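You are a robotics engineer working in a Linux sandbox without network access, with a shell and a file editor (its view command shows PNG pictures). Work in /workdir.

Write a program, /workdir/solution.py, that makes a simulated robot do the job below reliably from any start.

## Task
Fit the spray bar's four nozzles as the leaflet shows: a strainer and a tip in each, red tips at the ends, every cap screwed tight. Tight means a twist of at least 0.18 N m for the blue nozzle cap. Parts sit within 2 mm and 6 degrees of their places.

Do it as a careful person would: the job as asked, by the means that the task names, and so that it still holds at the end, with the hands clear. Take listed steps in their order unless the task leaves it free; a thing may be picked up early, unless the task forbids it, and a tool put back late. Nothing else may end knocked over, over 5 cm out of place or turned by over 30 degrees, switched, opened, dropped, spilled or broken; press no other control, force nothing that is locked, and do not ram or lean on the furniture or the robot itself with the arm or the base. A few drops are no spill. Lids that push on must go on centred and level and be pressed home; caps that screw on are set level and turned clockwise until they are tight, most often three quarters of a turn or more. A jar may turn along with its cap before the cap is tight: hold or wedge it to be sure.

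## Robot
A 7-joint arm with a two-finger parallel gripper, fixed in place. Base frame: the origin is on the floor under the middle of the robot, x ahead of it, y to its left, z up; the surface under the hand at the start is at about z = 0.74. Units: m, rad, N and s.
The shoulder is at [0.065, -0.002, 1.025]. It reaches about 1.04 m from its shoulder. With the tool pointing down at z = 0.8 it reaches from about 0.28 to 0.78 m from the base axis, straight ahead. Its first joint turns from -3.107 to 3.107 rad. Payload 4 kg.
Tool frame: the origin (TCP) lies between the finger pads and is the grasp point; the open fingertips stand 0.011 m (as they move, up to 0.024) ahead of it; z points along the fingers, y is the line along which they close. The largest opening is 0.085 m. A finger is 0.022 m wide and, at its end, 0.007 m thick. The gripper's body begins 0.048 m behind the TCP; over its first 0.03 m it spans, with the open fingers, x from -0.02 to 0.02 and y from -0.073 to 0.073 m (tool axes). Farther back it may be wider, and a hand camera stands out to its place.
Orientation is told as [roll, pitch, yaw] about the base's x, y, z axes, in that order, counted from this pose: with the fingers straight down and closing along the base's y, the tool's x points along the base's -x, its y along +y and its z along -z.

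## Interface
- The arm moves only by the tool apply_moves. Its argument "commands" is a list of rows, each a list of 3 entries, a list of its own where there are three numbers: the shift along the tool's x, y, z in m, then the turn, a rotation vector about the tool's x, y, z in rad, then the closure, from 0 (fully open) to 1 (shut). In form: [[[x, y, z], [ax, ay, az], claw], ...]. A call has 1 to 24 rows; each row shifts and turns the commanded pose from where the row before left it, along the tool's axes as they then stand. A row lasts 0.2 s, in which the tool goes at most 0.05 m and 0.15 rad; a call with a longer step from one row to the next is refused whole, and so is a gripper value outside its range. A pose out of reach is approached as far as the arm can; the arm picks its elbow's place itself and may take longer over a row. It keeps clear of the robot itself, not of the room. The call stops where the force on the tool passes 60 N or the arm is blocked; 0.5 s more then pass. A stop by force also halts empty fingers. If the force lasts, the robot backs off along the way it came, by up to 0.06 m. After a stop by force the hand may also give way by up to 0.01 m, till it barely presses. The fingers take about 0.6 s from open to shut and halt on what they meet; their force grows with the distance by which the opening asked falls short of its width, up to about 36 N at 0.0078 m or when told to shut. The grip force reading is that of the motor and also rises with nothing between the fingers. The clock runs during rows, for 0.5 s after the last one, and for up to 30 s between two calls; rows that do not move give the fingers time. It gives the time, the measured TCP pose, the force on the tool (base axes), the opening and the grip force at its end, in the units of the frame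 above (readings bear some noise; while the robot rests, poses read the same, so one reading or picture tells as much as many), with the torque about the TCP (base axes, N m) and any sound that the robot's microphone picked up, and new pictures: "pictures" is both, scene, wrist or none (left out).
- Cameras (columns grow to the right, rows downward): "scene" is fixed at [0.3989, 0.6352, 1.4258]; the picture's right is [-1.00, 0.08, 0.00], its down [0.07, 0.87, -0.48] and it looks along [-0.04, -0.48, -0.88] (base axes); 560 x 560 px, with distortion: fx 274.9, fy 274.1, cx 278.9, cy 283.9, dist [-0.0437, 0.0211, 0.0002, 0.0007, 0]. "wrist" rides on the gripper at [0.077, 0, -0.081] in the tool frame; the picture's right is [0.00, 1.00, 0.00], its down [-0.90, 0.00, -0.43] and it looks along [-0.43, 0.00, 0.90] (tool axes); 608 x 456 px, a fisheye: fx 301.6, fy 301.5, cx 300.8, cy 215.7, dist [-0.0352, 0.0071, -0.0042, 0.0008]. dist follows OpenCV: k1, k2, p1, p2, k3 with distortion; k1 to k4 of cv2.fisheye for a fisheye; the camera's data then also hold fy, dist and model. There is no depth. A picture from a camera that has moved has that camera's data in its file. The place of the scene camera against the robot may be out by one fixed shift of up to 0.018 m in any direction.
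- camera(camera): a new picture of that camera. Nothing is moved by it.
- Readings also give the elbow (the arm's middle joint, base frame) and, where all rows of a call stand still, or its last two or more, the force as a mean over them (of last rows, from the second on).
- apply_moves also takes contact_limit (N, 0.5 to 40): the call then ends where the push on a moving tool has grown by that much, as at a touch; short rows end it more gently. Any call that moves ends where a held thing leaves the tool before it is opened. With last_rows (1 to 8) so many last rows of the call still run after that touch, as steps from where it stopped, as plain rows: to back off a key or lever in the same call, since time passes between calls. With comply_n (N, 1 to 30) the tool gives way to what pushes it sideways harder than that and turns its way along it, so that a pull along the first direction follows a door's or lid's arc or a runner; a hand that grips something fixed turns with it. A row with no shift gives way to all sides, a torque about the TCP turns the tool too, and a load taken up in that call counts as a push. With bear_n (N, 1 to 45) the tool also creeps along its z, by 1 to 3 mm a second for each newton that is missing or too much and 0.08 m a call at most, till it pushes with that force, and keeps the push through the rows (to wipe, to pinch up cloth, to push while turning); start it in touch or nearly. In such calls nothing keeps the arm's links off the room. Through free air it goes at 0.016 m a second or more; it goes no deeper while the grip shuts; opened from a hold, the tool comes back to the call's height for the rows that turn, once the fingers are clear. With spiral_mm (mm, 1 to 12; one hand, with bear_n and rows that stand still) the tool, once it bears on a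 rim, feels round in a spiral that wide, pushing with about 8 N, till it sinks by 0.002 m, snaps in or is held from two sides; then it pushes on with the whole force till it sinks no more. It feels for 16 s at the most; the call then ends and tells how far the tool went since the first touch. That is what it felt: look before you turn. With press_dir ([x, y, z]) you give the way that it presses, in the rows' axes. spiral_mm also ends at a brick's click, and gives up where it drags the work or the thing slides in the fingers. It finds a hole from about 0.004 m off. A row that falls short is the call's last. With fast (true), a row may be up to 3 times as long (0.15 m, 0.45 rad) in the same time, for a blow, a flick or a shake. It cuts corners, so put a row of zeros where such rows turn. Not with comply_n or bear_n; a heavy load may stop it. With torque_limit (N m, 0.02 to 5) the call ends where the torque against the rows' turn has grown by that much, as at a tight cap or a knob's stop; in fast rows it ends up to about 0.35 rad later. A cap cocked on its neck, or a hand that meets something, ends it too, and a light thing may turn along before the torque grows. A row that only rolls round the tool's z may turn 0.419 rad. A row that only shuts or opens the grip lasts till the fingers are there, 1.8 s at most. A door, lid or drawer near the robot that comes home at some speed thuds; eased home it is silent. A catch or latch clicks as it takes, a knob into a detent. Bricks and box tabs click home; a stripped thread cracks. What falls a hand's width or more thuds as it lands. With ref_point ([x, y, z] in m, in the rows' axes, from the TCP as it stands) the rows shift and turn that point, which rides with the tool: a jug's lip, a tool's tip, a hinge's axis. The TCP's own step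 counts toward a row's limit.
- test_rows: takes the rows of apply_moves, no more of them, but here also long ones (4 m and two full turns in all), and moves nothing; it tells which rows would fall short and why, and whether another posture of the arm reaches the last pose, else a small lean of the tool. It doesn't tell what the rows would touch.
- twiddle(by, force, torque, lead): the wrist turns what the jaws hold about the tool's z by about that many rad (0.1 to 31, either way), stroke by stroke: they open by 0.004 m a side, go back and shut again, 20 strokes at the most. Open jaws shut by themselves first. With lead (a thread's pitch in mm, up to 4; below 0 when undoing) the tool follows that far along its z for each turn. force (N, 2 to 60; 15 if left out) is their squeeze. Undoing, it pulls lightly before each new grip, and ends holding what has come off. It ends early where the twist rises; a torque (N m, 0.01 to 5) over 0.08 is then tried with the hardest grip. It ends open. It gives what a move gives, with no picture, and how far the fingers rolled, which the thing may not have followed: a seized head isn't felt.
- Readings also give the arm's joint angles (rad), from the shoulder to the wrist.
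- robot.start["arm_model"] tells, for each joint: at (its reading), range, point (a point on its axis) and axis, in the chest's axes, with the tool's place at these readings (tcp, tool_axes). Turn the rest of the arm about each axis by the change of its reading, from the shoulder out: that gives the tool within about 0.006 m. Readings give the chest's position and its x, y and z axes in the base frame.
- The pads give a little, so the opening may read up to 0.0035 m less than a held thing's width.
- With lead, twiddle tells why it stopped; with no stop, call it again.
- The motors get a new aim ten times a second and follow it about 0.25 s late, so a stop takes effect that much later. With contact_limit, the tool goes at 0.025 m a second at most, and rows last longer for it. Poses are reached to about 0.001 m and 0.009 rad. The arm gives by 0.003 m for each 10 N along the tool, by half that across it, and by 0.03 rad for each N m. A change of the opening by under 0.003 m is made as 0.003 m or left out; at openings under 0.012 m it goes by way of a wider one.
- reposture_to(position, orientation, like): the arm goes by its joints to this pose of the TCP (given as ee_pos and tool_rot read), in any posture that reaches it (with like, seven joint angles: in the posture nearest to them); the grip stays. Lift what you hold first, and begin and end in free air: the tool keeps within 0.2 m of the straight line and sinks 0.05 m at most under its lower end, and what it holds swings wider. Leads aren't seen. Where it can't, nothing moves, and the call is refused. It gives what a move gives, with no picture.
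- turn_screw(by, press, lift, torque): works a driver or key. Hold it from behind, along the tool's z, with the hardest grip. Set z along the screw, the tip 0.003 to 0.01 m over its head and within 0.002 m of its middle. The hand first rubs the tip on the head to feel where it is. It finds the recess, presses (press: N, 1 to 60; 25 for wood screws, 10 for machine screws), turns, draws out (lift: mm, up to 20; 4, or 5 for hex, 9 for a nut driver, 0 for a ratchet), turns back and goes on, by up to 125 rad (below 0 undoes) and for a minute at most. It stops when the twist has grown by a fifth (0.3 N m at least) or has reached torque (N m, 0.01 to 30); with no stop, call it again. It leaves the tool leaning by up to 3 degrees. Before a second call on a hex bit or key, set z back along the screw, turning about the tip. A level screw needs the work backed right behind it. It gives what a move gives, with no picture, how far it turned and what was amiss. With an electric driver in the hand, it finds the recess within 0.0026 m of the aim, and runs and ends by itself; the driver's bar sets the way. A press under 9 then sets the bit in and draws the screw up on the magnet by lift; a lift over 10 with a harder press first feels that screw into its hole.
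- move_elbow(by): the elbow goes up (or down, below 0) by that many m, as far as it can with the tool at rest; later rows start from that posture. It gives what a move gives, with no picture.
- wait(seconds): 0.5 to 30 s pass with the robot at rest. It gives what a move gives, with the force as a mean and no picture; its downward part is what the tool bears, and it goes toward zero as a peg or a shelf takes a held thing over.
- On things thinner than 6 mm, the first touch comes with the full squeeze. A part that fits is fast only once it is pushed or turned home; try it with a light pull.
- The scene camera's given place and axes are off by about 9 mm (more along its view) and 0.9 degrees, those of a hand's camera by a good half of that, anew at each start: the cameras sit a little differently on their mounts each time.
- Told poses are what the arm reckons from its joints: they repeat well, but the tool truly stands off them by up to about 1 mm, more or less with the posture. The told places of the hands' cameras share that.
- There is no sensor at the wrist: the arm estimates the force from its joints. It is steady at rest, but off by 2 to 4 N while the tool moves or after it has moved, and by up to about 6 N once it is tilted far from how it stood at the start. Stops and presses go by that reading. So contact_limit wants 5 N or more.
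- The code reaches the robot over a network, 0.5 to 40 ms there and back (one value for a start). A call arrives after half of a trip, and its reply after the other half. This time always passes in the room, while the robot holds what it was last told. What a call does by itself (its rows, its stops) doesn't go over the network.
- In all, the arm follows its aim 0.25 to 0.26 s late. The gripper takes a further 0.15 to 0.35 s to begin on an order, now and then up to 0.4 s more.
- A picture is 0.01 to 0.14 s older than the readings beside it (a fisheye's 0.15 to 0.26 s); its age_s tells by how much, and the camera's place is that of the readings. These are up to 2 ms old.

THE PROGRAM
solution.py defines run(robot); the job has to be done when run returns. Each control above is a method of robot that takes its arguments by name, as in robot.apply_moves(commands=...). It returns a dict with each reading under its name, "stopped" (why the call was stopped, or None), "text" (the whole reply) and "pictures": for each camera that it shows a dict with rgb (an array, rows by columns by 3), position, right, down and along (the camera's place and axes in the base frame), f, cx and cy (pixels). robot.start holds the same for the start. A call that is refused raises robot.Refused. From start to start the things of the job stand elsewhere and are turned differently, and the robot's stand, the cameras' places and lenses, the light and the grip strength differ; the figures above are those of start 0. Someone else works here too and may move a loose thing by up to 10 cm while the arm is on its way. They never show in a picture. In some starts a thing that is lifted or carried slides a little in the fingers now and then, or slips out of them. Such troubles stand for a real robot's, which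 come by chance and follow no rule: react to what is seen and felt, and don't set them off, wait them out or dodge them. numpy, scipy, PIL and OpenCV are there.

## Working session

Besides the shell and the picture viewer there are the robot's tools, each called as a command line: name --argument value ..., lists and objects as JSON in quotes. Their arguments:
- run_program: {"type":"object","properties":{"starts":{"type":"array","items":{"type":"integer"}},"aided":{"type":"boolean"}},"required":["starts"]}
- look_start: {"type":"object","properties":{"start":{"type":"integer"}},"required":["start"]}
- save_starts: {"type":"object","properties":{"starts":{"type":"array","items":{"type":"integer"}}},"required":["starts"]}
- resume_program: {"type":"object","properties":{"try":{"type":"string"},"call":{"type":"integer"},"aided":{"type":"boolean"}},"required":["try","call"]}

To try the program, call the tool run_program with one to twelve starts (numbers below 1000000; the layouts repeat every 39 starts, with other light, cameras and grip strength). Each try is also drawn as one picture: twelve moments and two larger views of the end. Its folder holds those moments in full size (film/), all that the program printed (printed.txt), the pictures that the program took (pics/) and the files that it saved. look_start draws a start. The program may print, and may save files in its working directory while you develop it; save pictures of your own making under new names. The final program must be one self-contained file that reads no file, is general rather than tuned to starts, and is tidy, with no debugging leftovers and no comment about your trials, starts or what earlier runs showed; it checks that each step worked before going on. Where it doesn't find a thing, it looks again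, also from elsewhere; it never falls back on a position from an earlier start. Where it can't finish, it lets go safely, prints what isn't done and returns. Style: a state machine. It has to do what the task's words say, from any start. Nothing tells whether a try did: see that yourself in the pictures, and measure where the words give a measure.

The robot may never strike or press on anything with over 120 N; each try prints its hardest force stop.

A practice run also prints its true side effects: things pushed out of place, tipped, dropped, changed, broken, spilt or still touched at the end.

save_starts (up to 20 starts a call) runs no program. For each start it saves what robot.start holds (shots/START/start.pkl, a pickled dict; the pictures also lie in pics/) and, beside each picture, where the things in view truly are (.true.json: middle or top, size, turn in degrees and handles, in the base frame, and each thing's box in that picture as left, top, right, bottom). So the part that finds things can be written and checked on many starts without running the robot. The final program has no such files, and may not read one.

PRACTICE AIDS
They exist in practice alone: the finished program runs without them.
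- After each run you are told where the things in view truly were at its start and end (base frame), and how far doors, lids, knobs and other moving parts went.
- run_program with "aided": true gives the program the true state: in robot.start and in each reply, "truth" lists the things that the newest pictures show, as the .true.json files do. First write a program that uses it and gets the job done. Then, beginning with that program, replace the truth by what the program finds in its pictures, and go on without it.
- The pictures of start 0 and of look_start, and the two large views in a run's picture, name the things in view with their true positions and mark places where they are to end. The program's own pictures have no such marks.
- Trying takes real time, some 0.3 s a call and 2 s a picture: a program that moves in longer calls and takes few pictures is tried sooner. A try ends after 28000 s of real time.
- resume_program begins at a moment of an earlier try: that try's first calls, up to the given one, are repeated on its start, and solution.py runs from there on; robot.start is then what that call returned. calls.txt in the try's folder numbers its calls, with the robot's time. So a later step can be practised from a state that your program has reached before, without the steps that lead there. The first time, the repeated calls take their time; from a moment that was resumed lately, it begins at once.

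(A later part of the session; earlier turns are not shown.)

```bash
cd /workdir && sed -n 1060,1578p solution.py
```

```text
        """Whether the posture is near the plain one."""
        return (np.abs(self.reading["joint angles"][2:5:2]) < [1.3, 2.0]).all()

    def lift_elbow(self):
        """Brings the elbow back up if it has drifted to one side."""
        if abs(self.reading["joint angles"][2]) > 0.8:
            self.note(self.robot.move_elbow(by=0.3))

    def feel_down(self, radius):
        """Bears lightly straight down and feels round, `radius` mm wide, for the way in."""
        self.note(self.robot.apply_moves(commands=self.still(3), bear_n=8, spiral_mm=radius,
                                         press_dir=(-Z @ self.aim.rot).tolist(), pictures="none"))

    def screw(self, by, torque):
        """Turns what is between the fingers clockwise, by `by` at most; True if the twist rose to the torque."""
        while by > 0.5:
            self.note(self.robot.twiddle(by=by, force=30, torque=torque, lead=THREAD_PITCH / MM))
            if self.reading["stopped"]:
                return "torque asked" in self.reading["stopped"]
            by -= max(abs(self.reading["fingers rolled"]), 1.0)
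        return False

    def arc(self, start, goal):
        """Poses along a straight line on which the hand turns the way that its last joint allows."""
        roll = self.reading["joint angles"][6]
        twist = roll + wrap(start.twist - roll)
        poses = []
        for share in np.linspace(0, 1, 2 + int(abs(goal.twist - twist)))[1:]:
            pos = start.pos + share * (goal.pos - start.pos)
            fingers = unit(start.rot[:, 2] + share * (goal.rot[:, 2] - start.rot[:, 2]))
            side = bearing(pos) + twist + share * (goal.twist - twist)
            poses.append(Pose(pos, swing(-Z, fingers) @ tool_rot(side)))
        return poses

    def grip(self, opening):
        self.claw = float(np.clip(1 - opening / FULL_OPENING, 0, 1))
        self.reading = self.robot.apply_moves(commands=self.still(2), pictures="none")

    def look(self):
        self.reading = self.robot.apply_moves(commands=self.still(1), pictures="wrist")
        return View(self.reading["pictures"]["wrist"], self.pose, self.opening, self.mount)


# ---------------------------------------------------------------- the job

STACKS = [(NECK, STRAINER, tip, CAP) for tip in (RED_TIP, YELLOW_TIP, YELLOW_TIP, RED_TIP)]
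STEPS = [(stack[layer], nozzle) for layer in (1, 2, 3) for nozzle, stack in enumerate(STACKS)]
TIGHT, FIRM = 0.25, 0.35    # N m: the twist that has to be felt, and that of the last turn
CAP_DOWN = -7 * MM          # the foot of a cap that is screwed home is lower than this over the mouth
MOST_SETBACKS = 16          # in one step

# Places to look at, in mm along and across the bar: the board first, then all round it.
BOARD_STATIONS = [(-290, -80), (0, -120), (290, -80)]
OUTER_STATIONS = [(-220, 110), (0, 120), (220, 110), (460, -60), (260, -260), (0, -280), (-260, -260), (-460, -60)]
STOCK_STATIONS = [(0, -80), (-80, -120), (80, -120), (0, 0)]
# Poses over the bar from which its mouths are measured: mm along it, turn, lean, mm over the mouths.
BAR_POSES = [(-45, 0, 0, 95), (-45, -90, 0, 65), (45, -90, 25, 80), (45, -130, 0, 65),
             (45, 0, 25, 85), (45, 90, 0, 65), (-45, 90, 25, 80), (-45, 130, 0, 65)]


class Setback(Exception):
    """A step did not go as meant and has to be begun again."""


class Job:
    """A state machine: each state is a method that returns the next state."""

    def __init__(self, robot):
        self.robot, self.arm, self.reach = robot, Arm(robot), Reach(robot.start)
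        self.steps = list(STEPS)
        self.bar = None
        self.overview = None
        self.fixed = np.empty((0, 3))   # points on the bar and on tall things
        self.loose = []                 # parts seen on the bench
        self.axes = []                  # each nozzle's mouth as seen from close by
        self.tops = []                  # the topmost part of each nozzle
        self.part = self.grasp = None
        self.taken_at = None            # the hand's pose when it gripped the part
        self.gap = None                 # the fingers' opening then
        self.held = None                # the part in the fingers, in the tool frame
        self.mark = None                # the same as the camera first saw it
        self.passed = []                # places at which no part could be taken in this step
        self.failed = []                # grasps that went wrong in this step
        self.setbacks = 0

    def run(self):
        state = self.find_bar
        while state and self.setbacks < MOST_SETBACKS:
            try:
                state = state()
            except (Setback, self.robot.Refused) as setback:
                print(f"Setback: {setback}")
                self.setbacks += 1
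                state = self.recover
        self.wind_up()

    @property
    def kind(self):
        return self.steps[0][0]

    @property
    def nozzle(self):
        return self.steps[0][1]

    @property
    def elsewhere(self):
        """A shift of the places looked from, which changes with each setback once there have been several."""
        return 50 * MM * heading(2.4 * self.setbacks) * (self.setbacks > 3)

    # ------------------------------------------------------------ ways of moving and looking

    def move(self, *goals, **options):
        if not self.arm.move(*goals, **options):
            raise Setback(f"the arm was stopped: {self.arm.reading['stopped']}")

    def rise(self):
        self.move(Pose(at_height(self.arm.aim.pos, max(self.arm.aim.pos[2], TRAVEL_Z)), self.arm.aim.rot))

    def in_front(self, pose, margin):
        """The same pose, drawn back if need be to stand this far in front of the bar's middle line."""
        return pose.shifted(-max(self.bar.frame.into(pose.pos)[1] + margin, 0) * self.bar.frame.rot[:, 1])

    def travel(self, goal):
        """Goes to a pose by way of the travelling height; the hand turns only in front of the bar."""
        self.rise()
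        start, over = self.arm.aim, Pose(at_height(goal.pos, max(goal.pos[2], TRAVEL_Z)), goal.rot)
        if norm(rotvec(start.rot.T @ goal.rot)) > 0.2:
            start, end = self.in_front(start, 20 * MM), self.in_front(over, 20 * MM)
            self.move(start, *self.arm.arc(start, end), over)
        else:
            self.move(over)
        self.arm.lift_elbow()
        if not (self.arm.is_plain and self.arm.pose.is_near(over, 10 * MM, 3 * DEG)):
            self.move(self.arm.aim.shifted(80 * MM * Z))
            self.arm.unwind(over.shifted(80 * MM * Z))
            self.move(over)
        if goal.pos[2] < over.pos[2]:
            self.move(goal, contact_limit=12)
        if not self.arm.settle(goal, 2 * MM):
            raise Setback("the arm does not reach where it was sent")

    def carry(self, goal):
        """Takes the held part to a pose, low over the loose parts as far as the way is free."""
        def lifted(pose):
            lowest = min(lowest_of_hand(pose, self.arm.opening), self.held.out_of(pose).lowest)
            return pose.shifted((self.bar.board_z + height - lowest) * Z)

        def is_clear(pose):
            part = self.held.out_of(pose)
            near = self.fixed[norm(flat(self.fixed - part.middle)) < 28 * MM]
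            return (near[:, 2] < part.lowest - 8 * MM).all() and clearance(self.fixed, pose, self.arm.opening) > 12 * MM

        start, landing = self.arm.aim, self.held.out_of(goal).lowest < MOUTH_Z - 30 * MM
        for height, margin in product((42 * MM, 60 * MM), (-np.inf, 55 * MM, 75 * MM, 95 * MM)):
            first, last = self.in_front(start, margin), self.in_front(goal, margin)
            corners = [lifted(pose) for pose in [start, first] + self.arm.arc(first, last) + [goal] * int(landing)]
            way = corners[:1] + [lifted(pose) for a, b in zip(corners, corners[1:]) for pose in a.towards(b, 30 * MM)]
            if start.pos[2] < way[0].pos[2] and self.reach.allows(way[-1]) and all(map(is_clear, way)):
                self.move(*way)
                if landing and self.arm.pose.is_near(way[-1], 3 * MM, 2 * DEG):
                    return self.move(goal, contact_limit=12)
                break
        self.travel(goal)

    def look_at(self, target, distance):
        """A picture of a place from nearly straight above, or None if the hand cannot get there."""
        for further, lean, twist in product((0, 0.06), (15, 30, 0, 45), (0, 45, -45, 90, -90)):
            pose = viewpoint(target, distance + further, bearing(target) + twist * DEG, lean * DEG)
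            if self.is_free(pose):
                self.travel(pose)
                return self.arm.look()
        return None

    def is_free(self, pose):
        return self.reach.allows_from_above(pose) and all(
            clearance(self.fixed, pose, opening) > 12 * MM for opening in (self.arm.opening, FULL_OPENING))

    def note_parts(self, view):
        """Brings the list of loose parts up to date with a picture."""
        kinds = [kind for kind in LOOSE_KINDS if any(kind is step[0] for step in self.steps)]
        found = spot_parts(view, self.bar, kinds)

        def superseded(part):
            return (any(new.kind is part.kind and norm(flat(new.middle - part.middle)) < 25 * MM for new in found)
                    or angle_between(view.eye - part.middle, Z) < 35 * DEG and view.shows(part.rims).all())

        self.loose = [part for part in self.loose if not superseded(part)] + found

    def candidates(self):
        return [part for part in self.loose if part.kind is self.kind
                and all(norm(flat(part.middle - spot)) > 15 * MM for spot in self.passed)]

    def station(self, along, across):
        return at_height(self.bar.frame.out(np.array([along, across, 0]) * MM), BOARD_Z)

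    def holds_part(self):
        return self.held is not None and self.arm.opening > 5 * MM

    def let_go(self):
        self.arm.grip(self.grasp.opening)
        self.held = None

    def stack(self, nozzle):
        """The kinds of parts that a nozzle has so far."""
        return STACKS[nozzle][:STACKS[nozzle].index(self.tops[nozzle].kind) + 1]

    def note_bar(self, bar, tops):
        """Takes over the bar's place and what its nozzles hold, and so which steps are left."""
        self.bar, self.axes, self.tops = bar, list(bar.mouths), tops
        self.fixed = np.vstack([bar_points(bar), tall_things(self.overview, bar)])
        self.steps = [(kind, nozzle) for kind, nozzle in STEPS if kind not in self.stack(nozzle)]

    # ------------------------------------------------------------ states: getting to know the bench

    def find_bar(self):
        """Looks for four bores in a row, over the green board or else all round."""
        board = board_middle(self.arm.look())
        self.move(Pose(at_height(self.arm.aim.pos, BENCH_Z + 0.36), self.arm.aim.rot))
        sweep = [at_height(0.55 * heading(azimuth * DEG), BOARD_Z) for azimuth in (40, 0, -40, 80, -80)]
        tried = []
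        while board is not None or sweep:
            place = sweep.pop(0) if board is None else board
            tried.append(place)
            self.arm.unwind(viewpoint(place, 0.44, bearing(place)))
            self.overview = self.arm.look()
            self.bar = bar_through(find_bores(self.overview, place, 0.42)[:30])
            if self.bar:
                return self.measure_bar
            board = board_middle(self.overview)
            if board is not None and min(norm(board - place) for place in tried) < 50 * MM:
                board = None
        raise Setback("the spray bar is not to be seen")

    def measure_bar(self):
        """Measures the nozzles, and with them how the camera sits on the hand."""
        views = [self.overview]
        sights = [sight_mouths(self.overview, self.bar, 30 * MM)]
        miss = np.inf
        for along, twist, lean, height in BAR_POSES:
            rot = tool_rot(self.bar.outward + twist * DEG, lean * DEG)
            pose = Pose(self.bar.frame.out(along * MM * X) - height * MM * rot[:, 2], rot)
            if self.reach.allows_from_above(pose):
                self.travel(pose)
                views.append(self.arm.look())
                sights.append(sight_mouths(views[-1], self.bar, 30 * MM))
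                if sum(map(len, sights)) > 3:
                    self.arm.mount, self.bar, miss = calibrate(views, sights, self.bar)
        if miss > 0.6 or sum(map(len, sights)) < 10:
            raise Setback("the pictures of the bar do not agree")
        self.note_bar(self.bar, [Part.seated(NECK, mouth) for mouth in self.bar.mouths])
        return self.survey

    def take_stock(self):
        """Finds the bar anew, in case it has been moved, and sees what its nozzles still hold."""
        for station in STOCK_STATIONS:
            overview = self.look_at(self.station(*station), 0.44)
            rough = overview and bar_through(spot_nozzles(overview, self.bar.frame.pos))
            if not rough:
                continue
            tops = []
            for nozzle, mouth in enumerate(rough.mouths):
                view = self.look_at(mouth, 0.19)
                if view:
                    tops.append(sight_top(self.stack(nozzle), mouth, view))
            if sum(top.score > 0.4 for top in tops) == len(STACKS):
                centre = at_height(np.mean([top.foot for top in tops], axis=0), rough.frame.pos[2])
                self.overview = overview
                self.note_bar(Bar(centre, bearing(tops[-1].foot - tops[0].foot)), tops)
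                return self.search
        raise Setback("the spray bar is not to be seen")

    def survey(self):
        for station in BOARD_STATIONS[::-1]:
            view = self.look_at(self.station(*station), 0.33)
            if view:
                self.note_parts(view)
        return self.search

    # ------------------------------------------------------------ states: taking a part

    def search(self):
        """Chooses a part for the present step, and looks round for one if none is known."""
        last = self.part.middle if self.part else self.arm.pose.pos
        stations = sorted((self.station(*station) for station in BOARD_STATIONS + OUTER_STATIONS),
                          key=lambda station: norm(flat(station - last)))
        while not self.candidates():
            if not stations:
                self.passed = []
                self.setbacks += 4
                raise Setback(f"no {self.kind.name} is to be seen that the hand can take")
            view = self.look_at(stations.pop(0) + self.elsewhere, 0.33)
            if view:
                self.note_parts(view)
        self.part = max(self.candidates(), key=lambda part: part.score - 0.1 * norm(flat(part.middle)))
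        return self.inspect

    def inspect(self):
        """Measures the part in two close pictures and plans how to take it."""
        def nearest(points):
            return sorted((point for point in points if norm(flat(point - spot)) < 40 * MM),
                          key=lambda point: norm(flat(point - spot)))

        spot = self.part.middle
        first = self.look_at(spot + self.elsewhere, 0.225)
        if first is None:
            self.passed.append(spot)
            return self.search
        self.loose = [part for part in self.loose if part is not self.part]
        self.note_parts(first)
        points = (nearest(part.middle for part in self.candidates())[:1] + [spot]
                  + nearest(spots_of(self.kind, Plan(first, at_height(spot, LOOSE_Z), 0.12), first, self.bar))[:2])
        views = [first]
        for step in (90, -90, 50, -50):
            aside = first.tool.shifted(step * MM * first.tool.rot[:, 1])
            if self.is_free(aside) and not self.bar.hides(points[0], first.eye + aside.pos - first.tool.pos):
                self.move(aside)
                views.append(self.arm.look())
                break
        part, self.grasp = measure(self.kind, points, views, self.bar), None
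        if part:
            self.part, surround = part, Surround(part, views, self.loose, self.bar, self.fixed)
            for plan in (plan_grasp, plan_righting, plan_moving):
                self.grasp = self.grasp or plan(part, surround, self.reach, self.shunned)
        if self.grasp is None:
            self.passed += [spot, points[0]]
            return self.search
        return self.pick

    def shunned(self, grasp):
        """A cost, as lost room, for grasps like those that have failed in this step."""
        return 4 * MM * sum(abs(np.sin(grasp.side - old.side)) < 0.4 and abs(grasp.lean - old.lean) < 0.2
                            for old in self.failed)

    def pick(self):
        """Makes sure from close by that the part is still there, then grips it."""
        grasp = self.grasp
        self.failed.append(grasp)
        self.rise()
        self.arm.grip(grasp.opening)
        self.travel(grasp.pose(self.part).shifted(35 * MM * Z))
        part = fit(self.part, [self.arm.look()], (4, 3, 2, 1.2, 1.2), (5, 5, 0.05), 1e-4 if self.part.stands else 2 * DEG)
        if part.score < 0.4 or norm(part.middle - self.part.middle) > 3.5 * MM:
            raise Setback(f"the {part.kind.name} is not where it was")
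        goal = grasp.pose(part)
        self.move(goal.shifted(12 * MM * Z), contact_limit=8)
        self.arm.settle(goal.shifted(12 * MM * Z), 0.8 * MM)
        self.move(goal, contact_limit=8)
        self.arm.grip(0)
        narrowest = part.kind.width / 2 if grasp.askew else grasp.width - 2.5 * MM
        if not narrowest < self.arm.opening < grasp.width + 2.5 * MM:
            raise Setback(f"the fingers did not close on the {part.kind.name} as meant")
        self.failed.pop()
        self.loose = [other for other in self.loose if norm(flat(other.middle - part.middle)) > 15 * MM]
        self.taken_at, self.gap = self.arm.pose, self.arm.opening
        self.held = part.into(self.taken_at)
        return self.set_down if grasp.landing else self.gauge

    def gauge(self):
        """Measures how the part sits in the fingers, which have centred it between them."""
        axis, pinched = unit(self.held.axis * [1, 0, 1]), self.held.at(self.grasp.height) * [1, 0, 1]
        self.held = Part(self.kind, pinched - self.grasp.height * axis, axis)
        view = self.arm.look()
        seen = sight_held(self.held, view, (3, 0.5, 0.05), 1e-4)
        if seen.score > 0.4:
            self.held = self.held.shifted((seen.foot - self.held.foot) * X)
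        self.mark = sight_held(self.held, view)
        return self.insert

    def set_down(self):
        """Puts the part on the board in a better pose, or else back where it was, to be taken anew."""
        landing = self.grasp.landing or self.taken_at
        self.carry(landing.shifted(20 * MM * Z))
        under_fingers = lowest_of_hand(landing, self.arm.opening) - self.held.out_of(landing).lowest
        self.arm.move(landing.shifted(-max(under_fingers - MM, 1.5 * MM) * Z), pace=2 * MM, contact_limit=5)
        if not self.holds_part():
            raise Setback(f"the {self.kind.name} has left the fingers")
        self.part = self.held.out_of(self.arm.pose)
        self.let_go()
        self.setbacks += 1
        return self.inspect

    # ------------------------------------------------------------ states: fitting a part

    def insert(self):
        """Aims the held part at the nozzle by sight and lowers it by feel."""
        kind, mouth = self.kind, self.bar.mouths[self.nozzle]
        lean = np.arctan2(self.held.axis[0], -self.held.axis[2])

        def over(place, height):
            return Pose(at_height(place, mouth[2] + height) - rot @ self.held.foot, rot)

        def is_in():
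            return self.held.out_of(self.arm.pose).foot[2] - mouth[2] < kind.inside

        for twist in np.array([0, 30, -30, 60, -60, 90, -90, 120, -120]) * DEG:
            rot = tool_rot(bearing(mouth) + twist, lean)
            if self.reach.allows_from_above(over(mouth, kind.seat)):
                break
        self.carry(over(mouth, 0).shifted(-kind.hover * rot[:, 2]))
        view = self.arm.look()
        if not self.holds_part():
            raise Setback(f"the {kind.name} has left the fingers")
        if not self.follow_slide(view):
            print(f"The {kind.name} has slid in the fingers and is taken anew.")
            return self.set_down
        below = self.tops[self.nozzle]
        target = fit(below, [view], (4, 3, 2, 1.2, 1.2), (3, 3, 0.05), 1e-4)
        if target.score < 0.3:
            print(f"Nozzle {self.nozzle + 1} is not as it was left.")
            self.set_down()
            return self.take_stock
        if below.kind is NECK:
            self.axes[self.nozzle] = aim = target.top
        else:
            aim = target.top - (1 - kind.follow) * (below.top - self.axes[self.nozzle])
        self.move(over(aim, kind.hover * np.cos(lean)), over(aim, kind.entry + 3 * MM), contact_limit=8)
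        self.arm.settle(over(aim, kind.entry + 3 * MM), 0.45 * MM)
        self.arm.move(self.arm.aim.shifted((kind.seat - kind.entry - 5 * MM) * Z), pace=2 * MM, contact_limit=5)
        if self.holds_part() and not is_in():
            self.arm.feel_down(3)
        if self.holds_part() and not is_in():
            print(f"The {kind.name} does not go in and is taken anew.")
            return self.set_down
        self.let_go()
        return self.check

    def follow_slide(self, view):
        """Allows for a small slide of the part in the fingers; False after a large one."""
        now = sight_held(self.held, view)
        if now.score < 0.6 * self.mark.score:
            guesses = [self.held.shifted(np.array([x, 0, z]) * MM) for x in (-6, 0, 6) for z in range(-36, 13, 6)]
            now = max([sight_held(guess, view) for guess in guesses] + [replace(now, score=now.score + 0.2)],
                      key=lambda part: part.score)
        slide = (now.at(self.grasp.height) - self.mark.at(self.grasp.height)) * [1, 0, 1]
        if (abs(self.arm.opening - self.gap) > 1.2 * MM or norm(slide) > 4 * MM
                or angle_between(now.axis, self.mark.axis) > self.kind.plumb):
            return False
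        if norm(np.cross(slide, unit(now.middle - self.arm.mount.pos))) > 0.6 * MM:
            self.held, self.mark = self.held.shifted(slide), now
        return True

    def check(self):
        """Looks whether the part sits in its place, if need be a second time from straight above."""
        def seated_in(view):
            part, bare = (fit(guess, [view], (3, 2, 1.5, 1.2), (1.5, 1.5, 0.05), 1e-4)
                          for guess in (Part.seated(self.kind, axis), self.tops[self.nozzle]))
            is_there = part.score > max(0.4, 0.9 * bare.score) and norm(flat(part.foot - axis)) < 2.2 * MM
            return part if is_there else None

        axis = self.axes[self.nozzle]
        self.move(self.arm.aim.shifted(35 * MM * Z))
        part = seated_in(self.arm.look()) or seated_in(self.look_at(axis, 0.19) or self.arm.look())
        if part is None:
            raise Setback(f"the {self.kind.name} is not in nozzle {self.nozzle + 1}")
        self.tops[self.nozzle] = part
        return self.tighten if self.kind is CAP else self.next_step

    def tighten(self):
        """Screws the cap down until the twist has risen, and looks whether it is home."""
        axis, cap = self.axes[self.nozzle], self.tops[self.nozzle]
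        goal = Grasp(bearing(axis), 0.0, CAP.pinch, CAP.width).pose(Part(CAP, at_height(axis, cap.foot[2]), Z))
        self.arm.grip(CAP.width + SPARES[0])
        if self.arm.aim.is_near(Pose(at_height(goal.pos, self.arm.aim.pos[2]), goal.rot), 4 * MM, 0.1):
            self.move(goal, contact_limit=12)
        else:
            self.travel(goal)
        self.arm.settle(goal, 0.6 * MM)
        tight = self.arm.screw(26, TIGHT)
        if tight:
            tight = self.arm.screw(1, FIRM) or self.arm.screw(3, TIGHT)
        self.arm.grip(CAP.width + SPARES[0])
        self.move(self.arm.aim.shifted(35 * MM * Z))
        view = self.arm.look()
        self.tops[self.nozzle] = cap = max(
            (fit(Part.seated(CAP, axis - depth * Z), [view], (3, 2, 1.5, 1.2), (0.1, 0.1, 3), 1e-4)
             for depth in (0, 3 * MM, 6 * MM)), key=lambda part: part.score)
        if tight and cap.foot[2] - axis[2] < CAP_DOWN:
            return self.next_step
        raise Setback("the cap is not yet tight")

    def next_step(self):
        self.steps.pop(0)
        self.passed, self.failed, self.setbacks = [], [], 0
        return self.search if self.steps else None

    # ------------------------------------------------------------ states: setbacks and the end

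    def recover(self):
        """Gets the hand clear, then takes the step up again where it stands."""
        self.arm.move(self.arm.aim)
        if not self.tops:
            return self.find_bar
        if self.holds_part():
            self.rise()
            return self.set_down if self.grasp.landing or self.setbacks % 3 == 0 else self.insert
        lost_over_bar = self.held is not None and self.bar.height(self.arm.pose.pos) > 0
        self.held = None
        self.arm.grip(max(self.arm.opening, self.grasp.opening) if self.grasp else FULL_OPENING)
        self.rise()
        if self.tops[self.nozzle].kind is CAP:
            return self.tighten
        return self.check if lost_over_bar else self.search

    def wind_up(self):
        """Leaves the hand empty and clear, and says how far the job has come."""
        try:
            if self.holds_part():
                self.set_down()
            self.move(self.arm.aim.shifted(max(TRAVEL_Z + 60 * MM - self.arm.aim.pos[2], 0) * Z))
        except (Setback, self.robot.Refused) as setback:
            print(f"Setback: {setback}")
        if self.steps:
            print("Not done: " + ", ".join(f"{kind.name} on nozzle {nozzle + 1}" for kind, nozzle in self.steps))
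        else:
            print("All four nozzles are fitted and their caps are tight.")


def run(robot):
    Job(robot).run()
```

```bash
cd /workdir && head -30 runs/018_start68/log.txt; cat dev/sum.sh
```

```text
== 0s c0 v0 strainer0 find_bar
== 11s c4 v2 strainer0 measure_bar
   bar [405.78 327.33 826.01] -47.232107388467405 0.16071715686659616 [4, 3, 0, 1, 0, 0, 0, 0] [-33.54 -17.07 -11.86]
Setback: the pictures of the bar do not agree
== 57s c33 v9 strainer0 recover
== 58s c34 v9 strainer0 find_bar
== 68s c38 v11 strainer0 measure_bar
   elbow [0.297, 0.719, -0.358, 1.37, -0.206, 1.18, 1.843]
   bar [454.05 343.91 826.4 ] -46.11491027667508 0.1409404017160938 [4, 3, 2, 3, 2, 4, 2, 2, 3] [-0.52  3.58 -0.82]
== 118s c70 v19 strainer0 survey
   loose [('red tip', [324.0, 265.0], np.float64(0.95)), ('red tip', [296.0, 293.0], np.float64(0.95)), ('yellow tip', [461.0, 168.0], np.float64(0.95)), ('yellow tip', [347.0, 193.0], np.float64(0.97)), ('cap', [637.0, 44.0], np.float64(0.96)), ('cap', [669.0, 225.0], np.float64(0.96)), ('strainer', [289.0, 316.0], np.float64(0.52)), ('strainer', [228.0, 439.0], np.float64(0.95)), ('strainer', [279.0, 514.0], np.float64(0.98)), ('strainer', [173.0, 600.0], np.float64(0.97)), ('strainer', [491.0, 621.0], np.float64(0.53)), ('strainer', [447.0, 627.0], np.float64(0.79)), ('strainer', [253.0, 631.0], np.float64(0.97)), ('cap', [541.0, 140.0], np.float64(0.94)), ('cap', [608.0, 140.0], np.float64(0.66))]
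== 137s c80 v22 strainer0 search
== 137s c80 v22 strainer0 inspect
   measured strainer foot [277.05 513.35 746.37] tilt 0.0 az -0 sc 0.92 [true-est [-0.05  0.65 -0.87] T0]
   grasp twist 43 lean 0 h 29.5 shift 0.0 spare 14 room 14.4 w 19.3  land None
== 147s c86 v24 strainer0 pick
   hover strainer foot [277.   513.76 746.37] tilt 0.0 az 98 sc 0.89 [true-est [ 0.    0.24 -0.87] T0] [-0.06  0.41  0.  ]
   gripped strainer foot [-0.14  0.64 48.93] tilt 179.7 az -68 sc 0.89 0.0196 20.8
== 162s c95 v25 strainer0 gauge
   held v26 [-0.08 -0.11  0.  ] 0.74 free [-1.82 -0.18  2.19] [0.15 0.22] 0.80 ('true', array([ 0.23,  0.63, -0.13]), 1)
== 163s c96 v26 strainer0 insert
   carried 0.042 0.075 [0.953, 0.607, -0.073, 1.761, 0.058, 0.77, -0.168]
   held v27 [-0.07 -0.02  0.  ] 0.57 free [-1.36 -0.11  1.66] [2.77 0.18] 0.61 ('true', array([ 0.42, -0.29,  0.07]), 2)
   slide [ 0.38  0.   -0.51] 2.555841506871352 0.6071521883721244 0.8029346313822903
   target nozzle foot [360.32 441.01 825.4 ] tilt 0.0 az 162 sc 0.83 [-0.15 -0.2   0.  ]
   aimed [-0.09  0.32  3.37]
   lowered [ -0.29   0.52 -25.23] stopped in row 18: the force on the tool changed by as much as was asked; the commanded pose now lies on the row's line, as far along as the tool got [-1.5, 0.2, 0.7]
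== 179s c105 v27 strainer0 check
   seated strainer foot [360.09 441.44 799.1 ] tilt 0.0 az 53 sc 0.87 [true-est [-0.09  0.56 -0.6 ] T0] [ -0.24   0.43 -27.3 ] bare 0.31219663205502757
== 181s c107 v28 strainer0 next_step
#!/bin/sh
for f in runs/$1_start*/log.txt; do echo "$(echo $f | cut -d/ -f2): carried $(grep -c carried $f) grips $(grep -c gripped $f) spirals $(grep -c spiralled $f) $(grep -E "Setback|anew|UNWIND|SOUND|ASKEW" $f | sed 's/Setback: //; s/the arm was stopped: stopped in row [0-9]*: //; s/.*ASKEW.*/ASKEW/' | cut -c1-34 | sort | uniq -c | tr -s ' ' | tr '\n' ';')"; done
```

```bash
cd /workdir && ls runs/018_start68; cat runs/018_start68/printed.txt | head -20; ls runs/018_start68/pics | head -30; grep -h "depth\|tight" runs/018_*/log.txt | head -60
```

```text
calls.txt
film
film.png
log.txt
pics
printed.txt
solution.py
v001_find_bar.pkl
v002_find_bar.pkl
v003_measure_bar.pkl
v004_measure_bar.pkl
v005_measure_bar.pkl
v006_measure_bar.pkl
v007_measure_bar.pkl
v008_measure_bar.pkl
v009_measure_bar.pkl
v010_find_bar.pkl
v011_find_bar.pkl
v012_measure_bar.pkl
v013_measure_bar.pkl
v014_measure_bar.pkl
v015_measure_bar.pkl
v016_measure_bar.pkl
v017_measure_bar.pkl
v018_measure_bar.pkl
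v019_measure_bar.pkl
v020_survey.pkl
v021_survey.pkl
v022_survey.pkl
v023_inspect.pkl
v024_inspect.pkl
v025_pick.pkl
v026_gauge.pkl
v027_insert.pkl
v028_check.pkl
v029_inspect.pkl
v030_inspect.pkl
v031_pick.pkl
v032_gauge.pkl
v033_insert.pkl
v034_check.pkl
v035_inspect.pkl
v036_inspect.pkl
v037_pick.pkl
v038_gauge.pkl
v039_insert.pkl
v040_check.pkl
v041_inspect.pkl
v042_inspect.pkl
v043_pick.pkl
v044_gauge.pkl
v045_insert.pkl
v046_check.pkl
v047_inspect.pkl
v048_inspect.pkl
v049_pick.pkl
v050_gauge.pkl
v051_insert.pkl
v052_check.pkl
v053_inspect.pkl
v054_inspect.pkl
v055_pick.pkl
v056_gauge.pkl
v057_insert.pkl
v058_check.pkl
v059_inspect.pkl
v060_inspect.pkl
v061_pick.pkl
v062_gauge.pkl
v063_insert.pkl
v064_check.pkl
v065_inspect.pkl
v066_inspect.pkl
v067_pick.pkl
v068_gauge.pkl
v069_insert.pkl
v070_check.pkl
v071_inspect.pkl
v072_inspect.pkl
v073_pick.pkl
v074_gauge.pkl
v075_insert.pkl
v076_check.pkl
v077_tighten.pkl
v078_inspect.pkl
v079_inspect.pkl
v080_pick.pkl
v081_gauge.pkl
v082_insert.pkl
v083_check.pkl
v084_tighten.pkl
v085_inspect.pkl
v086_inspect.pkl
v087_pick.pkl
v088_gauge.pkl
v089_insert.pkl
v090_check.pkl
v091_tighten.pkl
v092_inspect.pkl
v093_inspect.pkl
v094_pick.pkl
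v095_gauge.pkl
v096_insert.pkl
v097_check.pkl
v098_tighten.pkl
All four nozzles are fitted and their caps are tight.
000_scene.json
000_scene.png
000_wrist.json
000_wrist.png
001_wrist.json
001_wrist.png
005_wrist.json
005_wrist.png
008_wrist.json
008_wrist.png
014_wrist.json
014_wrist.png
020_wrist.json
020_wrist.png
025_wrist.json
025_wrist.png
031_wrist.json
031_wrist.png
036_wrist.json
036_wrist.png
041_wrist.json
041_wrist.png
044_wrist.json
044_wrist.png
048_wrist.json
048_wrist.png
051_wrist.json
051_wrist.png
057_wrist.json
057_wrist.png
== 480s c313 v67 cap0 tighten
   tight cap foot [360.64 440.94 816.91] tilt 0.0 az 143 sc 0.71 [true-est [-0.64  0.06 -0.31] T0] [-0.08  0.04 -9.47]
== 660s c354 v74 cap1 tighten
   tight cap foot [422.62 376.12 815.9 ] tilt 0.0 az -175 sc 0.70 [true-est [-0.62 -0.12  0.7 ] T0] [ -0.08   0.02 -10.48]
== 834s c392 v81 cap2 tighten
   tight cap foot [485.13 311.42 815.83] tilt 0.0 az -129 sc 0.54 [true-est [-0.13  0.58  0.77] T0] [ -0.19   0.06 -10.55]
== 993s c434 v88 cap3 tighten
   tight cap foot [547.64 246.34 816.85] tilt 0.0 az -145 sc 0.71 [true-est [-0.64  0.66 -0.25] T0] [-0.05  0.02 -9.53]
All four nozzles are fitted and their caps are tight.
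== 570s c355 v73 cap0 tighten
   tight cap foot [356.94 533.86 818.24] tilt 0.0 az 161 sc 0.50 [true-est [-1.94 -0.86 -1.64] T0] [-0.09  0.03 -7.81]
== 811s c428 v85 cap1 tighten
   tight cap foot [420.12 470.16 817.14] tilt 0.0 az 111 sc 0.57 [true-est [-1.12 -0.16 -0.54] T0] [-0.07  0.01 -8.9 ]
== 995s c466 v92 cap2 tighten
   tight cap foot [484.07 406.54 816.78] tilt 0.0 az 79 sc 0.53 [true-est [-1.07  0.46 -0.18] T0] [-0.06  0.03 -9.26]
== 1179s c508 v99 cap3 tighten
   tight cap foot [547.78 343.19 816.18] tilt 0.0 az 135 sc 0.73 [true-est [-0.78 -0.19  0.42] T0] [-0.05  0.06 -9.86]
All four nozzles are fitted and their caps are tight.
== 696s c420 v86 cap0 tighten
   tight cap foot [361.85 472.24 816.43] tilt 0.0 az 146 sc 0.76 [true-est [ 1.15 -0.24  0.17] T0] [ -0.06   0.03 -10.42]
== 866s c461 v93 cap1 tighten
   tight cap foot [423.92 407.62 816.37] tilt 0.0 az -144 sc 0.70 [true-est [ 1.08 -0.62  0.23] T0] [ -0.09   0.03 -10.48]
== 1038s c505 v100 cap2 tighten
   tight cap foot [486.01 342.51 816.37] tilt 0.0 az -147 sc 0.68 [true-est [ 0.99 -0.51  0.23] T0] [ -0.02   0.03 -10.48]
== 1209s c550 v107 cap3 tighten
   tight cap foot [548.42 277.27 817.17] tilt 0.0 az 124 sc 0.69 [true-est [ 0.58 -0.27 -0.57] T0] [-0.14  0.08 -9.67]
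All four nozzles are fitted and their caps are tight.
== 498s c329 v67 cap0 tighten
   tight cap foot [404.27 475.63 816.11] tilt 0.0 az 79 sc 0.79 [true-est [0.73 0.37 0.49] T0] [ -0.04   0.01 -10.47]
== 700s c391 v79 cap1 tighten
   tight cap foot [458.35 403.94 816.07] tilt 0.0 az -98 sc 0.73 [true-est [0.65 0.06 0.53] T0] [ -0.02   0.02 -10.51]
== 862s c432 v86 cap2 tighten
   tight cap foot [512.71 331.97 816.76] tilt 0.0 az 58 sc 0.72 [true-est [ 0.29  0.03 -0.16] T0] [ 0.04  0.02 -9.82]
== 1019s c471 v93 cap3 tighten
   tight cap foot [566.79 260.2  815.99] tilt 0.0 az -20 sc 0.82 [true-est [ 0.21 -0.2   0.61] T0] [  0.19  -0.03 -10.59]
All four nozzles are fitted and their caps are tight.
== 566s c361 v73 cap0 tighten
   tight cap foot [308.73 504.26 815.63] tilt 0.0 az -171 sc 0.60 [true-est [0.27 0.74 0.97] T0] [ -0.2   -0.06 -10.73]
== 721s c397 v80 cap1 tighten
   tight cap foot [370.93 439.49 815.26] tilt 0.0 az -114 sc 0.59 [true-est [1.07 0.51 1.34] T0] [ -0.14   0.02 -11.1 ]
== 881s c437 v87 cap2 tighten
   tight cap foot [433.64 374.51 815.65] tilt 0.0 az -27 sc 0.62 [true-est [0.36 1.49 0.95] T0] [  0.02  -0.13 -10.71]
== 1048s c479 v94 cap3 tighten
   tight cap foot [496.34 310.34 814.86] tilt 0.0 az 128 sc 0.69 [true-est [0.66 0.66 1.74] T0] [ -0.19   0.02 -11.5 ]
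All four nozzles are fitted and their caps are tight.
== 505s c322 v70 cap0 tighten
   tight cap foot [406.55 484.58 816.31] tilt 0.0 az 151 sc 0.81 [true-est [0.45 0.42 0.29] T0] [ -0.06   0.08 -10.51]
== 728s c382 v80 cap1 tighten
   tight cap foot [468.8  419.84 816.18] tilt 0.0 az 27 sc 0.70 [true-est [0.2  0.16 0.42] T0] [ -0.07   0.1  -10.64]
== 912s c420 v87 cap2 tighten
   tight cap foot [531.09 354.88 816.12] tilt 0.0 az 62 sc 0.64 [true-est [-0.09  0.12  0.48] T0] [ -0.09   0.16 -10.7 ]
== 1089s c461 v94 cap3 tighten
   tight cap foot [593.37 289.94 816.07] tilt 0.0 az -72 sc 0.75 [true-est [0.63 0.06 0.53] T0] [ -0.01   0.04 -10.75]
All four nozzles are fitted and their caps are tight.
== 532s c342 v76 cap0 tighten
   tight cap foot [360.3  441.01 815.91] tilt 0.0 az 119 sc 0.82 [true-est [-0.3  -0.01  0.69] T0] [ -0.02  -0.   -10.5 ]
== 718s c382 v83 cap1 tighten
   tight cap foot [422.61 376.51 816.47] tilt 0.0 az 9 sc 0.73 [true-est [0.39 0.49 0.13] T0] [ 0.15  0.03 -9.94]
== 891s c424 v90 cap2 tighten
   tight cap foot [484.98 311.44 815.89] tilt 0.0 az -114 sc 0.69 [true-est [0.02 0.56 0.71] T0] [ -0.06  -0.02 -10.51]
```

```bash
cd /workdir && python - <<'E'
from PIL import Image
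fs=['005','008','014','020','025','031','036','041','044']
im=Image.new('RGB',(3*456,3*342))
for i,f in enumerate(fs):
    im.paste(Image.open(f'runs/018_start68/pics/{f}_wrist.png').resize((456,342)),((i%3)*456,(i//3)*342))
im.save('dev/v/a.png')
E
grep -B3 -A12 "570s c355" runs/018_start34/log.txt | cut -c1-220
```

```text
   spiralled [-2.07 -1.67 -4.04] None [-0.1, 10.8, 6.6]
== 569s c353 v72 cap0 check
   seated cap foot [355.39 532.83 822.24] tilt 0.0 az -91 sc 0.76 [true-est [-0.39  0.17  0.36] T0] [-1.64 -0.99 -3.81] bare 0.450163637114143
== 570s c355 v73 cap0 tighten
   twiddle ['clock: 681.6', 'ee_pos: [0.3553, 0.5326, 0.8452]', 'mean force: [1.29, -2.63, 1.11]', 'fingers rolled: 3.176', 'strokes: 4', 'stopped: the twist at the wrist rose to the torque asked for']
   twiddle ['clock: 693.7', 'ee_pos: [0.3552, 0.5325, 0.8453]', 'mean force: [0.92, -1.52, 0.72]', 'fingers rolled: 0.017', 'strokes: 2', 'stopped: the twist at the wrist rose to the torque asked for']
   tight cap foot [356.94 533.86 818.24] tilt 0.0 az 161 sc 0.50 [true-est [-1.94 -0.86 -1.64] T0] [-0.09  0.03 -7.81]
== 696s c368 v74 cap0 next_step
== 696s c368 v74 cap1 search
== 696s c368 v74 cap1 inspect
   measured cap foot [628.74 139.38 746.09] tilt 0.0 az -180 sc 0.91 [true-est [ 0.26  0.62 -0.49] T0]
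   grasp twist 3 lean 0 h 10.5 shift 0.0 spare 14 room 25.0 w 31.7  land None
== 707s c374 v76 cap1 pick
   hover cap foot [628.49 139.5  746.08] tilt 0.0 az 12 sc 0.77 [true-est [ 0.51  0.5  -0.48] T0] [-0.26  0.12 -0.01]
   gripped cap foot [-0.11 -0.35 30.12] tilt 179.7 az -127 sc 0.77 0.0312 38.7
== 723s c384 v77 cap1 gauge
```

View /workdir/dev/v/a.png

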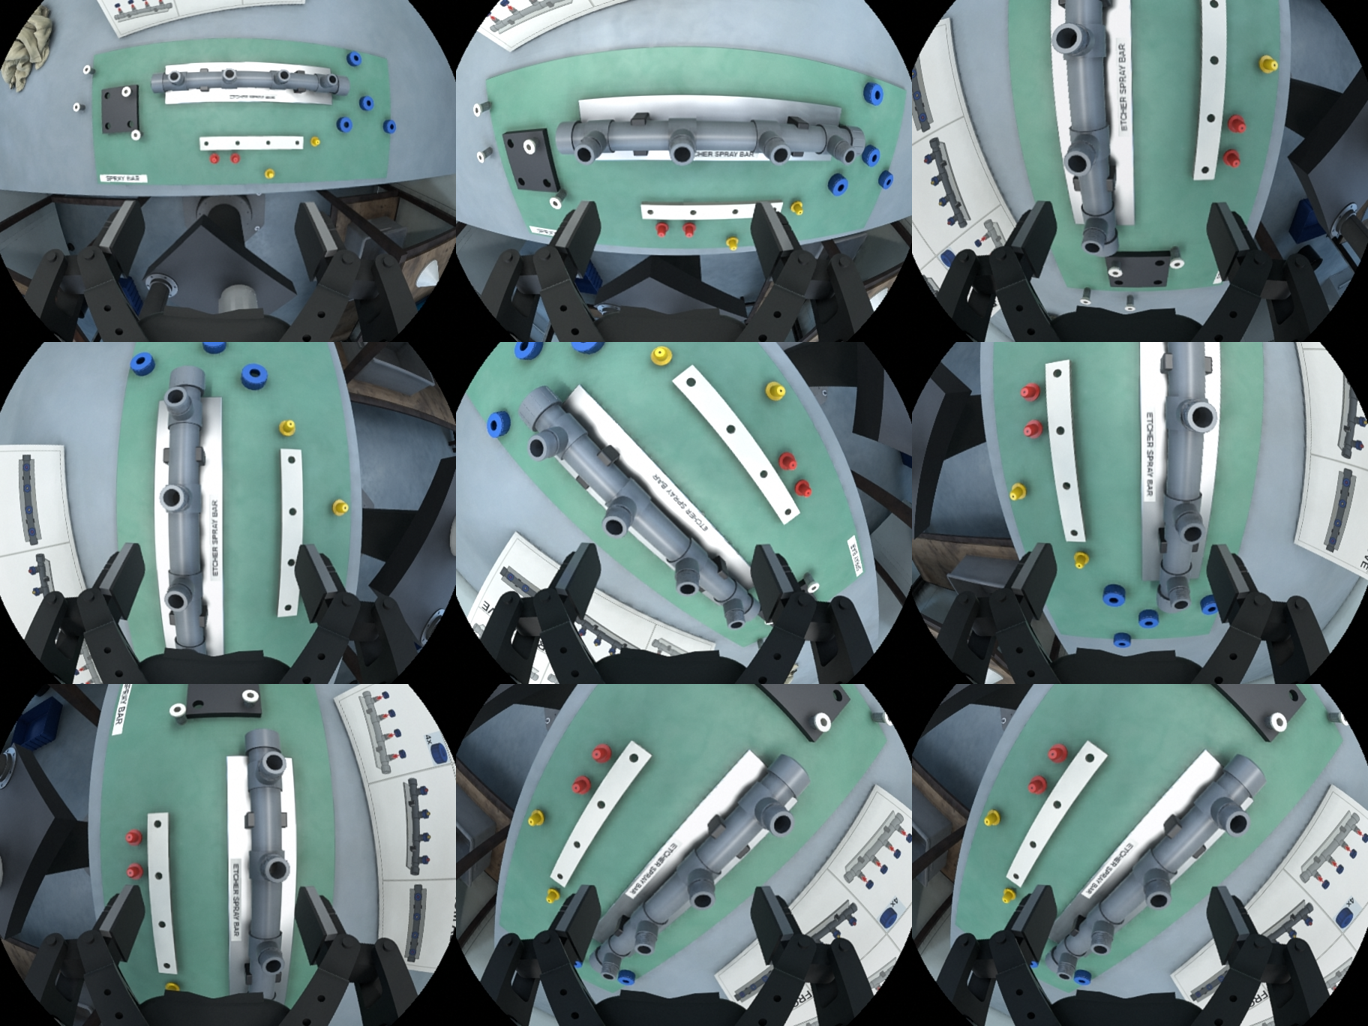

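```bash
cd /workdir && cat dev/build.sh; ls dev; sed -n 1,80p src/70_dev.py 2>/dev/null || ls src dev/*.py
```

```text
#!/bin/sh
cd /workdir; cat src/*.py dev/hook.py $1 > solution.py; python -c "import solution"
_all.py
base.py
build.sh
cal1.py
cal5.pkl
corrupt.py
dims.py
exp1.py
exp2.py
exp3.py
exp4.py
exp_common.py
final.sh
fitdims.py
hook.py
lay.py
lay2.py
ld.py
mont.py
sh.py
sum.sh
t18.py
t18b.py
t37.py
t37b.py
t37c.py
t_carry.py
t_check.py
t_col.py
t_col2.py
t_false.py
t_fix.py
t_flip.py
t_ident.py
t_map.py
t_meas.py
t_moved.py
t_plan.py
t_q.py
t_spot.py
t_stock.py
tile.py
v
dev/_all.py
dev/base.py
dev/cal1.py
dev/corrupt.py
dev/dims.py
dev/exp1.py
dev/exp2.py
dev/exp3.py
dev/exp4.py
dev/exp_common.py
dev/fitdims.py
dev/hook.py
dev/lay.py
dev/lay2.py
dev/ld.py
dev/mont.py
dev/sh.py
dev/t18.py
dev/t18b.py
dev/t37.py
dev/t37b.py
dev/t37c.py
dev/t_carry.py
dev/t_check.py
dev/t_col.py
dev/t_col2.py
dev/t_false.py
dev/t_fix.py
dev/t_flip.py
dev/t_ident.py
dev/t_map.py
dev/t_meas.py
dev/t_moved.py
dev/t_plan.py
dev/t_q.py
dev/t_spot.py
dev/t_stock.py
dev/tile.py

src:
00_head.py
10_geometry.py
20_shapes.py
30_view.py
40_bar.py
42_parts.py
45_plan.py
50_arm.py
60_job.py
```

```bash
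cd /workdir && cat dev/hook.py dev/ld.py; cat dev/t_stock.py | head -30
```

```text
import pickle,builtins
def print(*a,**k):
    if not LOGGING: return builtins.print(*a,**k)
    with open('log.txt','a') as f: builtins.print(*a,file=f)
    if str(a[0]).startswith(('All four','Not done')): builtins.print(*a)
LOGGING=[]
np.set_printoptions(precision=2,suppress=True,linewidth=200)
def draw(view,parts,half=60,sc=3):
    im=cv2.resize(view.rgb[:,:,::-1].clip(0,255).astype(np.uint8),None,fx=sc,fy=sc,interpolation=cv2.INTER_CUBIC); allp=[]
    for p in parts:
        P,T,O,sil,hole=p.kind.shape.edges(p.foot,p.axis,view.eye); k=view.shows(P)&(sil|hole); uv=view.project(P); allp.append(uv)
        for q in uv[k]: cv2.circle(im,tuple(np.round((q+.5)*sc-.5).astype(int).tolist()),1,(255,0,255) if p.kind is not RED_TIP else (255,255,0),-1)
    if not half: return im
    a=np.vstack(allp); m=((a.max(0)+a.min(0))/2).astype(int); m=np.clip(m,half,[608-half,456-half])
    return im[(m[1]-half)*sc:(m[1]+half)*sc,(m[0]-half)*sc:(m[0]+half)*sc]
def show(p): return 'None' if p is None else '%s foot %s tilt %.1f az %.0f sc %.2f'%(p.kind.name,p.foot*1000,p.tilt/DEG,bearing(p.axis)/DEG,p.score)
def say(a,tag): r=a.reading; print(tag,np.array(r['ee_pos'])*1000,'F',r['wrist_force'],'T',r['torque'],'w',r['width'],r['grasp_force'],'stop:',r['stopped'],'t',r['clock'])
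def brief(r): return [l for l in r['text'].split('\n') if l.split(':')[0] in('clock','ee_pos','mean force','fingers rolled','strokes','stopped') and len(l)<400]
TAG=['']; NV=[0]
_view=Arm.look
def _saving_view(self):
    v=_view(self); NV[0]+=1; p=dict(self.reading['pictures']['wrist']); p['rgb']=cv2.imencode('.png',p['rgb'])[1]
    pickle.dump(dict(pic=p,pos=v.tool.pos,rot=v.tool.rot,opening=v.opening,mount=(self.mount.pos,self.mount.rot),truth=self.reading.get('truth'),clock=self.reading['clock']),open('v%03d_%s.pkl'%(NV[0],TAG[0]),'wb'))
    v.n=NV[0]
    return v
Arm.look=_saving_view
def load(f,mount=None):
    d=pickle.load(open(f,'rb')); p=dict(d['pic']); p['rgb']=cv2.imdecode(p['rgb'],1)
    v=View(p,Pose(d['pos'],d['rot']),d['opening'],mount or Pose(*d['mount'])); v.truth=d['truth']; v.file=f; return v

JOB=[None]
def truth_of(job):
    t=job.arm.reading.get('truth'); return (t['things'] if isinstance(t,dict) else t) or []
def log(job,tag,*a):
    if not a: TAG[0]=tag
    out=[]
    for x in a:
        if isinstance(x,Part):
            out.append(show(x))
            near=[t for t in truth_of(job) if norm(np.array(t['centre'])-x.middle)<.015 and x.kind.name.split()[-1] in t['name']]
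            if near: t=near[0]; out.append('[true-est %s T%s]'%((np.array(t['centre'])-x.middle)*1000,t['tilt']))
        elif isinstance(x,Grasp): out.append('twist %.0f lean %.0f h %.1f shift %.1f spare %.0f room %.1f w %.1f %s land %s'%(wrap(x.side-bearing(job.part.middle))/DEG,x.lean/DEG,x.height*1e3,x.shift*1e3,x.spare*1e3,1e3*x.room(job.part,job.surround.obstacles(job.part.middle,job.part.lowest)),x.width*1e3,'ASKEW' if x.askew else '',x.landing and show(job.part.into(x.pose(job.part)).out_of(x.landing))))
        else: out.append(str(x))
    print(('   ' if a else '== %.0fs c%d v%d %s '%(job.arm.reading['clock'],NC[0],NV[0],job.steps and '%s%d'%(job.kind.name,job.nozzle)))+tag,*out)
def log_held(job,view):
    pr=job.held.out_of(view.tool)
    a=fit(pr,[view],(4,3,2,1.2,1.2),(3,.5,.05),1e-4,view.tool.rot); b=fit(pr,[view],(4,3,2,1.2,1.2),(3,1,3),10*DEG,view.tool.rot)
    w=job.held.kind.waist; d=lambda p:(p.into(view.tool).at(w)-job.held.at(w))*1000
    near=[t for t in truth_of(job) if norm(np.array(t['centre'])-pr.middle)<.015 and pr.kind.name.split()[-1] in t['name']]
    print('   held v%d'%view.n,d(a),'%.2f'%a.score,'free',d(b),(b.into(view.tool).axis-job.held.axis)[:2]/DEG,'%.2f'%b.score,near and ('true',(np.array(near[0]['centre'])-pr.middle)@view.tool.rot*1000,near[0]['tilt']))
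NC=[0]
class Counting:
    def __init__(s,r): s.r=r
    def __getattr__(s,n):
        f=getattr(s.r,n)
        if n in('apply_moves','twiddle','reposture_to','move_elbow','wait','camera','test_rows'):
            def g(**k):
                NC[0]+=1; r=f(**k)
                if 'sound' in r.get('text','') or 'microphone' in r.get('text',''): print('   SOUND',[l for l in r['text'].split('\n') if 'sound' in l or 'microphone' in l])
                if n=='move_elbow': print('   elbow',r['joint angles'])
                return r
            return g
        return f
_run=run
def run(robot): LOGGING.append(1); _run(Counting(robot))
import sys,glob,os,importlib.util
sys.path.insert(0,'/workdir')
src=''.join(open(f).read() for f in sorted(glob.glob('/workdir/src/*.py')))+open('/workdir/dev/hook.py').read()
open('/workdir/dev/_all.py','w').write(src)
from _all import *
import _all
def cal(run):
    d=pickle.load(open(run+'/cal.pkl','rb')); return Pose(*d['mount']),Bar(*d['bar'])
def bgr(v): return v.rgb[:,:,::-1].clip(0,255).astype(np.uint8)
def sheet(ims,cols,out='dev/v/a.png'):
    ims=list(ims)
    while len(ims)%cols: ims.append(ims[0]*0)
    cv2.imwrite(out,np.vstack([np.hstack(ims[i:i+cols]) for i in range(0,len(ims),cols)]))
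import sys,time,re; sys.path.insert(0,'dev')
from t_fix import *
from t_meas import logof
for run in sorted(r.split('/')[1] for r in glob.glob('runs/017_start*')):
    L=logof(run); m=re.match(r'   bar \[(.*?)\] (\S+)',[l for l in L if l.startswith('   bar')][0]); bar=Bar(np.array(m.group(1).split(),float)*MM,float(m.group(2))*DEG)
    for f in sorted(glob.glob(f'runs/{run}/v*_take_stock.pkl')):
        v=load(f)
        if v.eye[2]<1.1: continue
        s=spot_nozzles(v,bar.frame.pos+[.03,.02,0]); b=bar_through(s)
        holes=find_holes(v,at_height(bar.frame.pos,MOUTH_Z+2*MM),.3,2,8.5)
        print(f[5:-15],b and round(norm(b.frame.pos-bar.frame.pos)*1e3,1),len(s),[round(norm(s-m).min()*1e3) for m in bar.mouths],[(int(norm(flat(holes-m)).argmin()),round(norm(flat(holes-m)).min()*1e3)) for m in bar.mouths])
```

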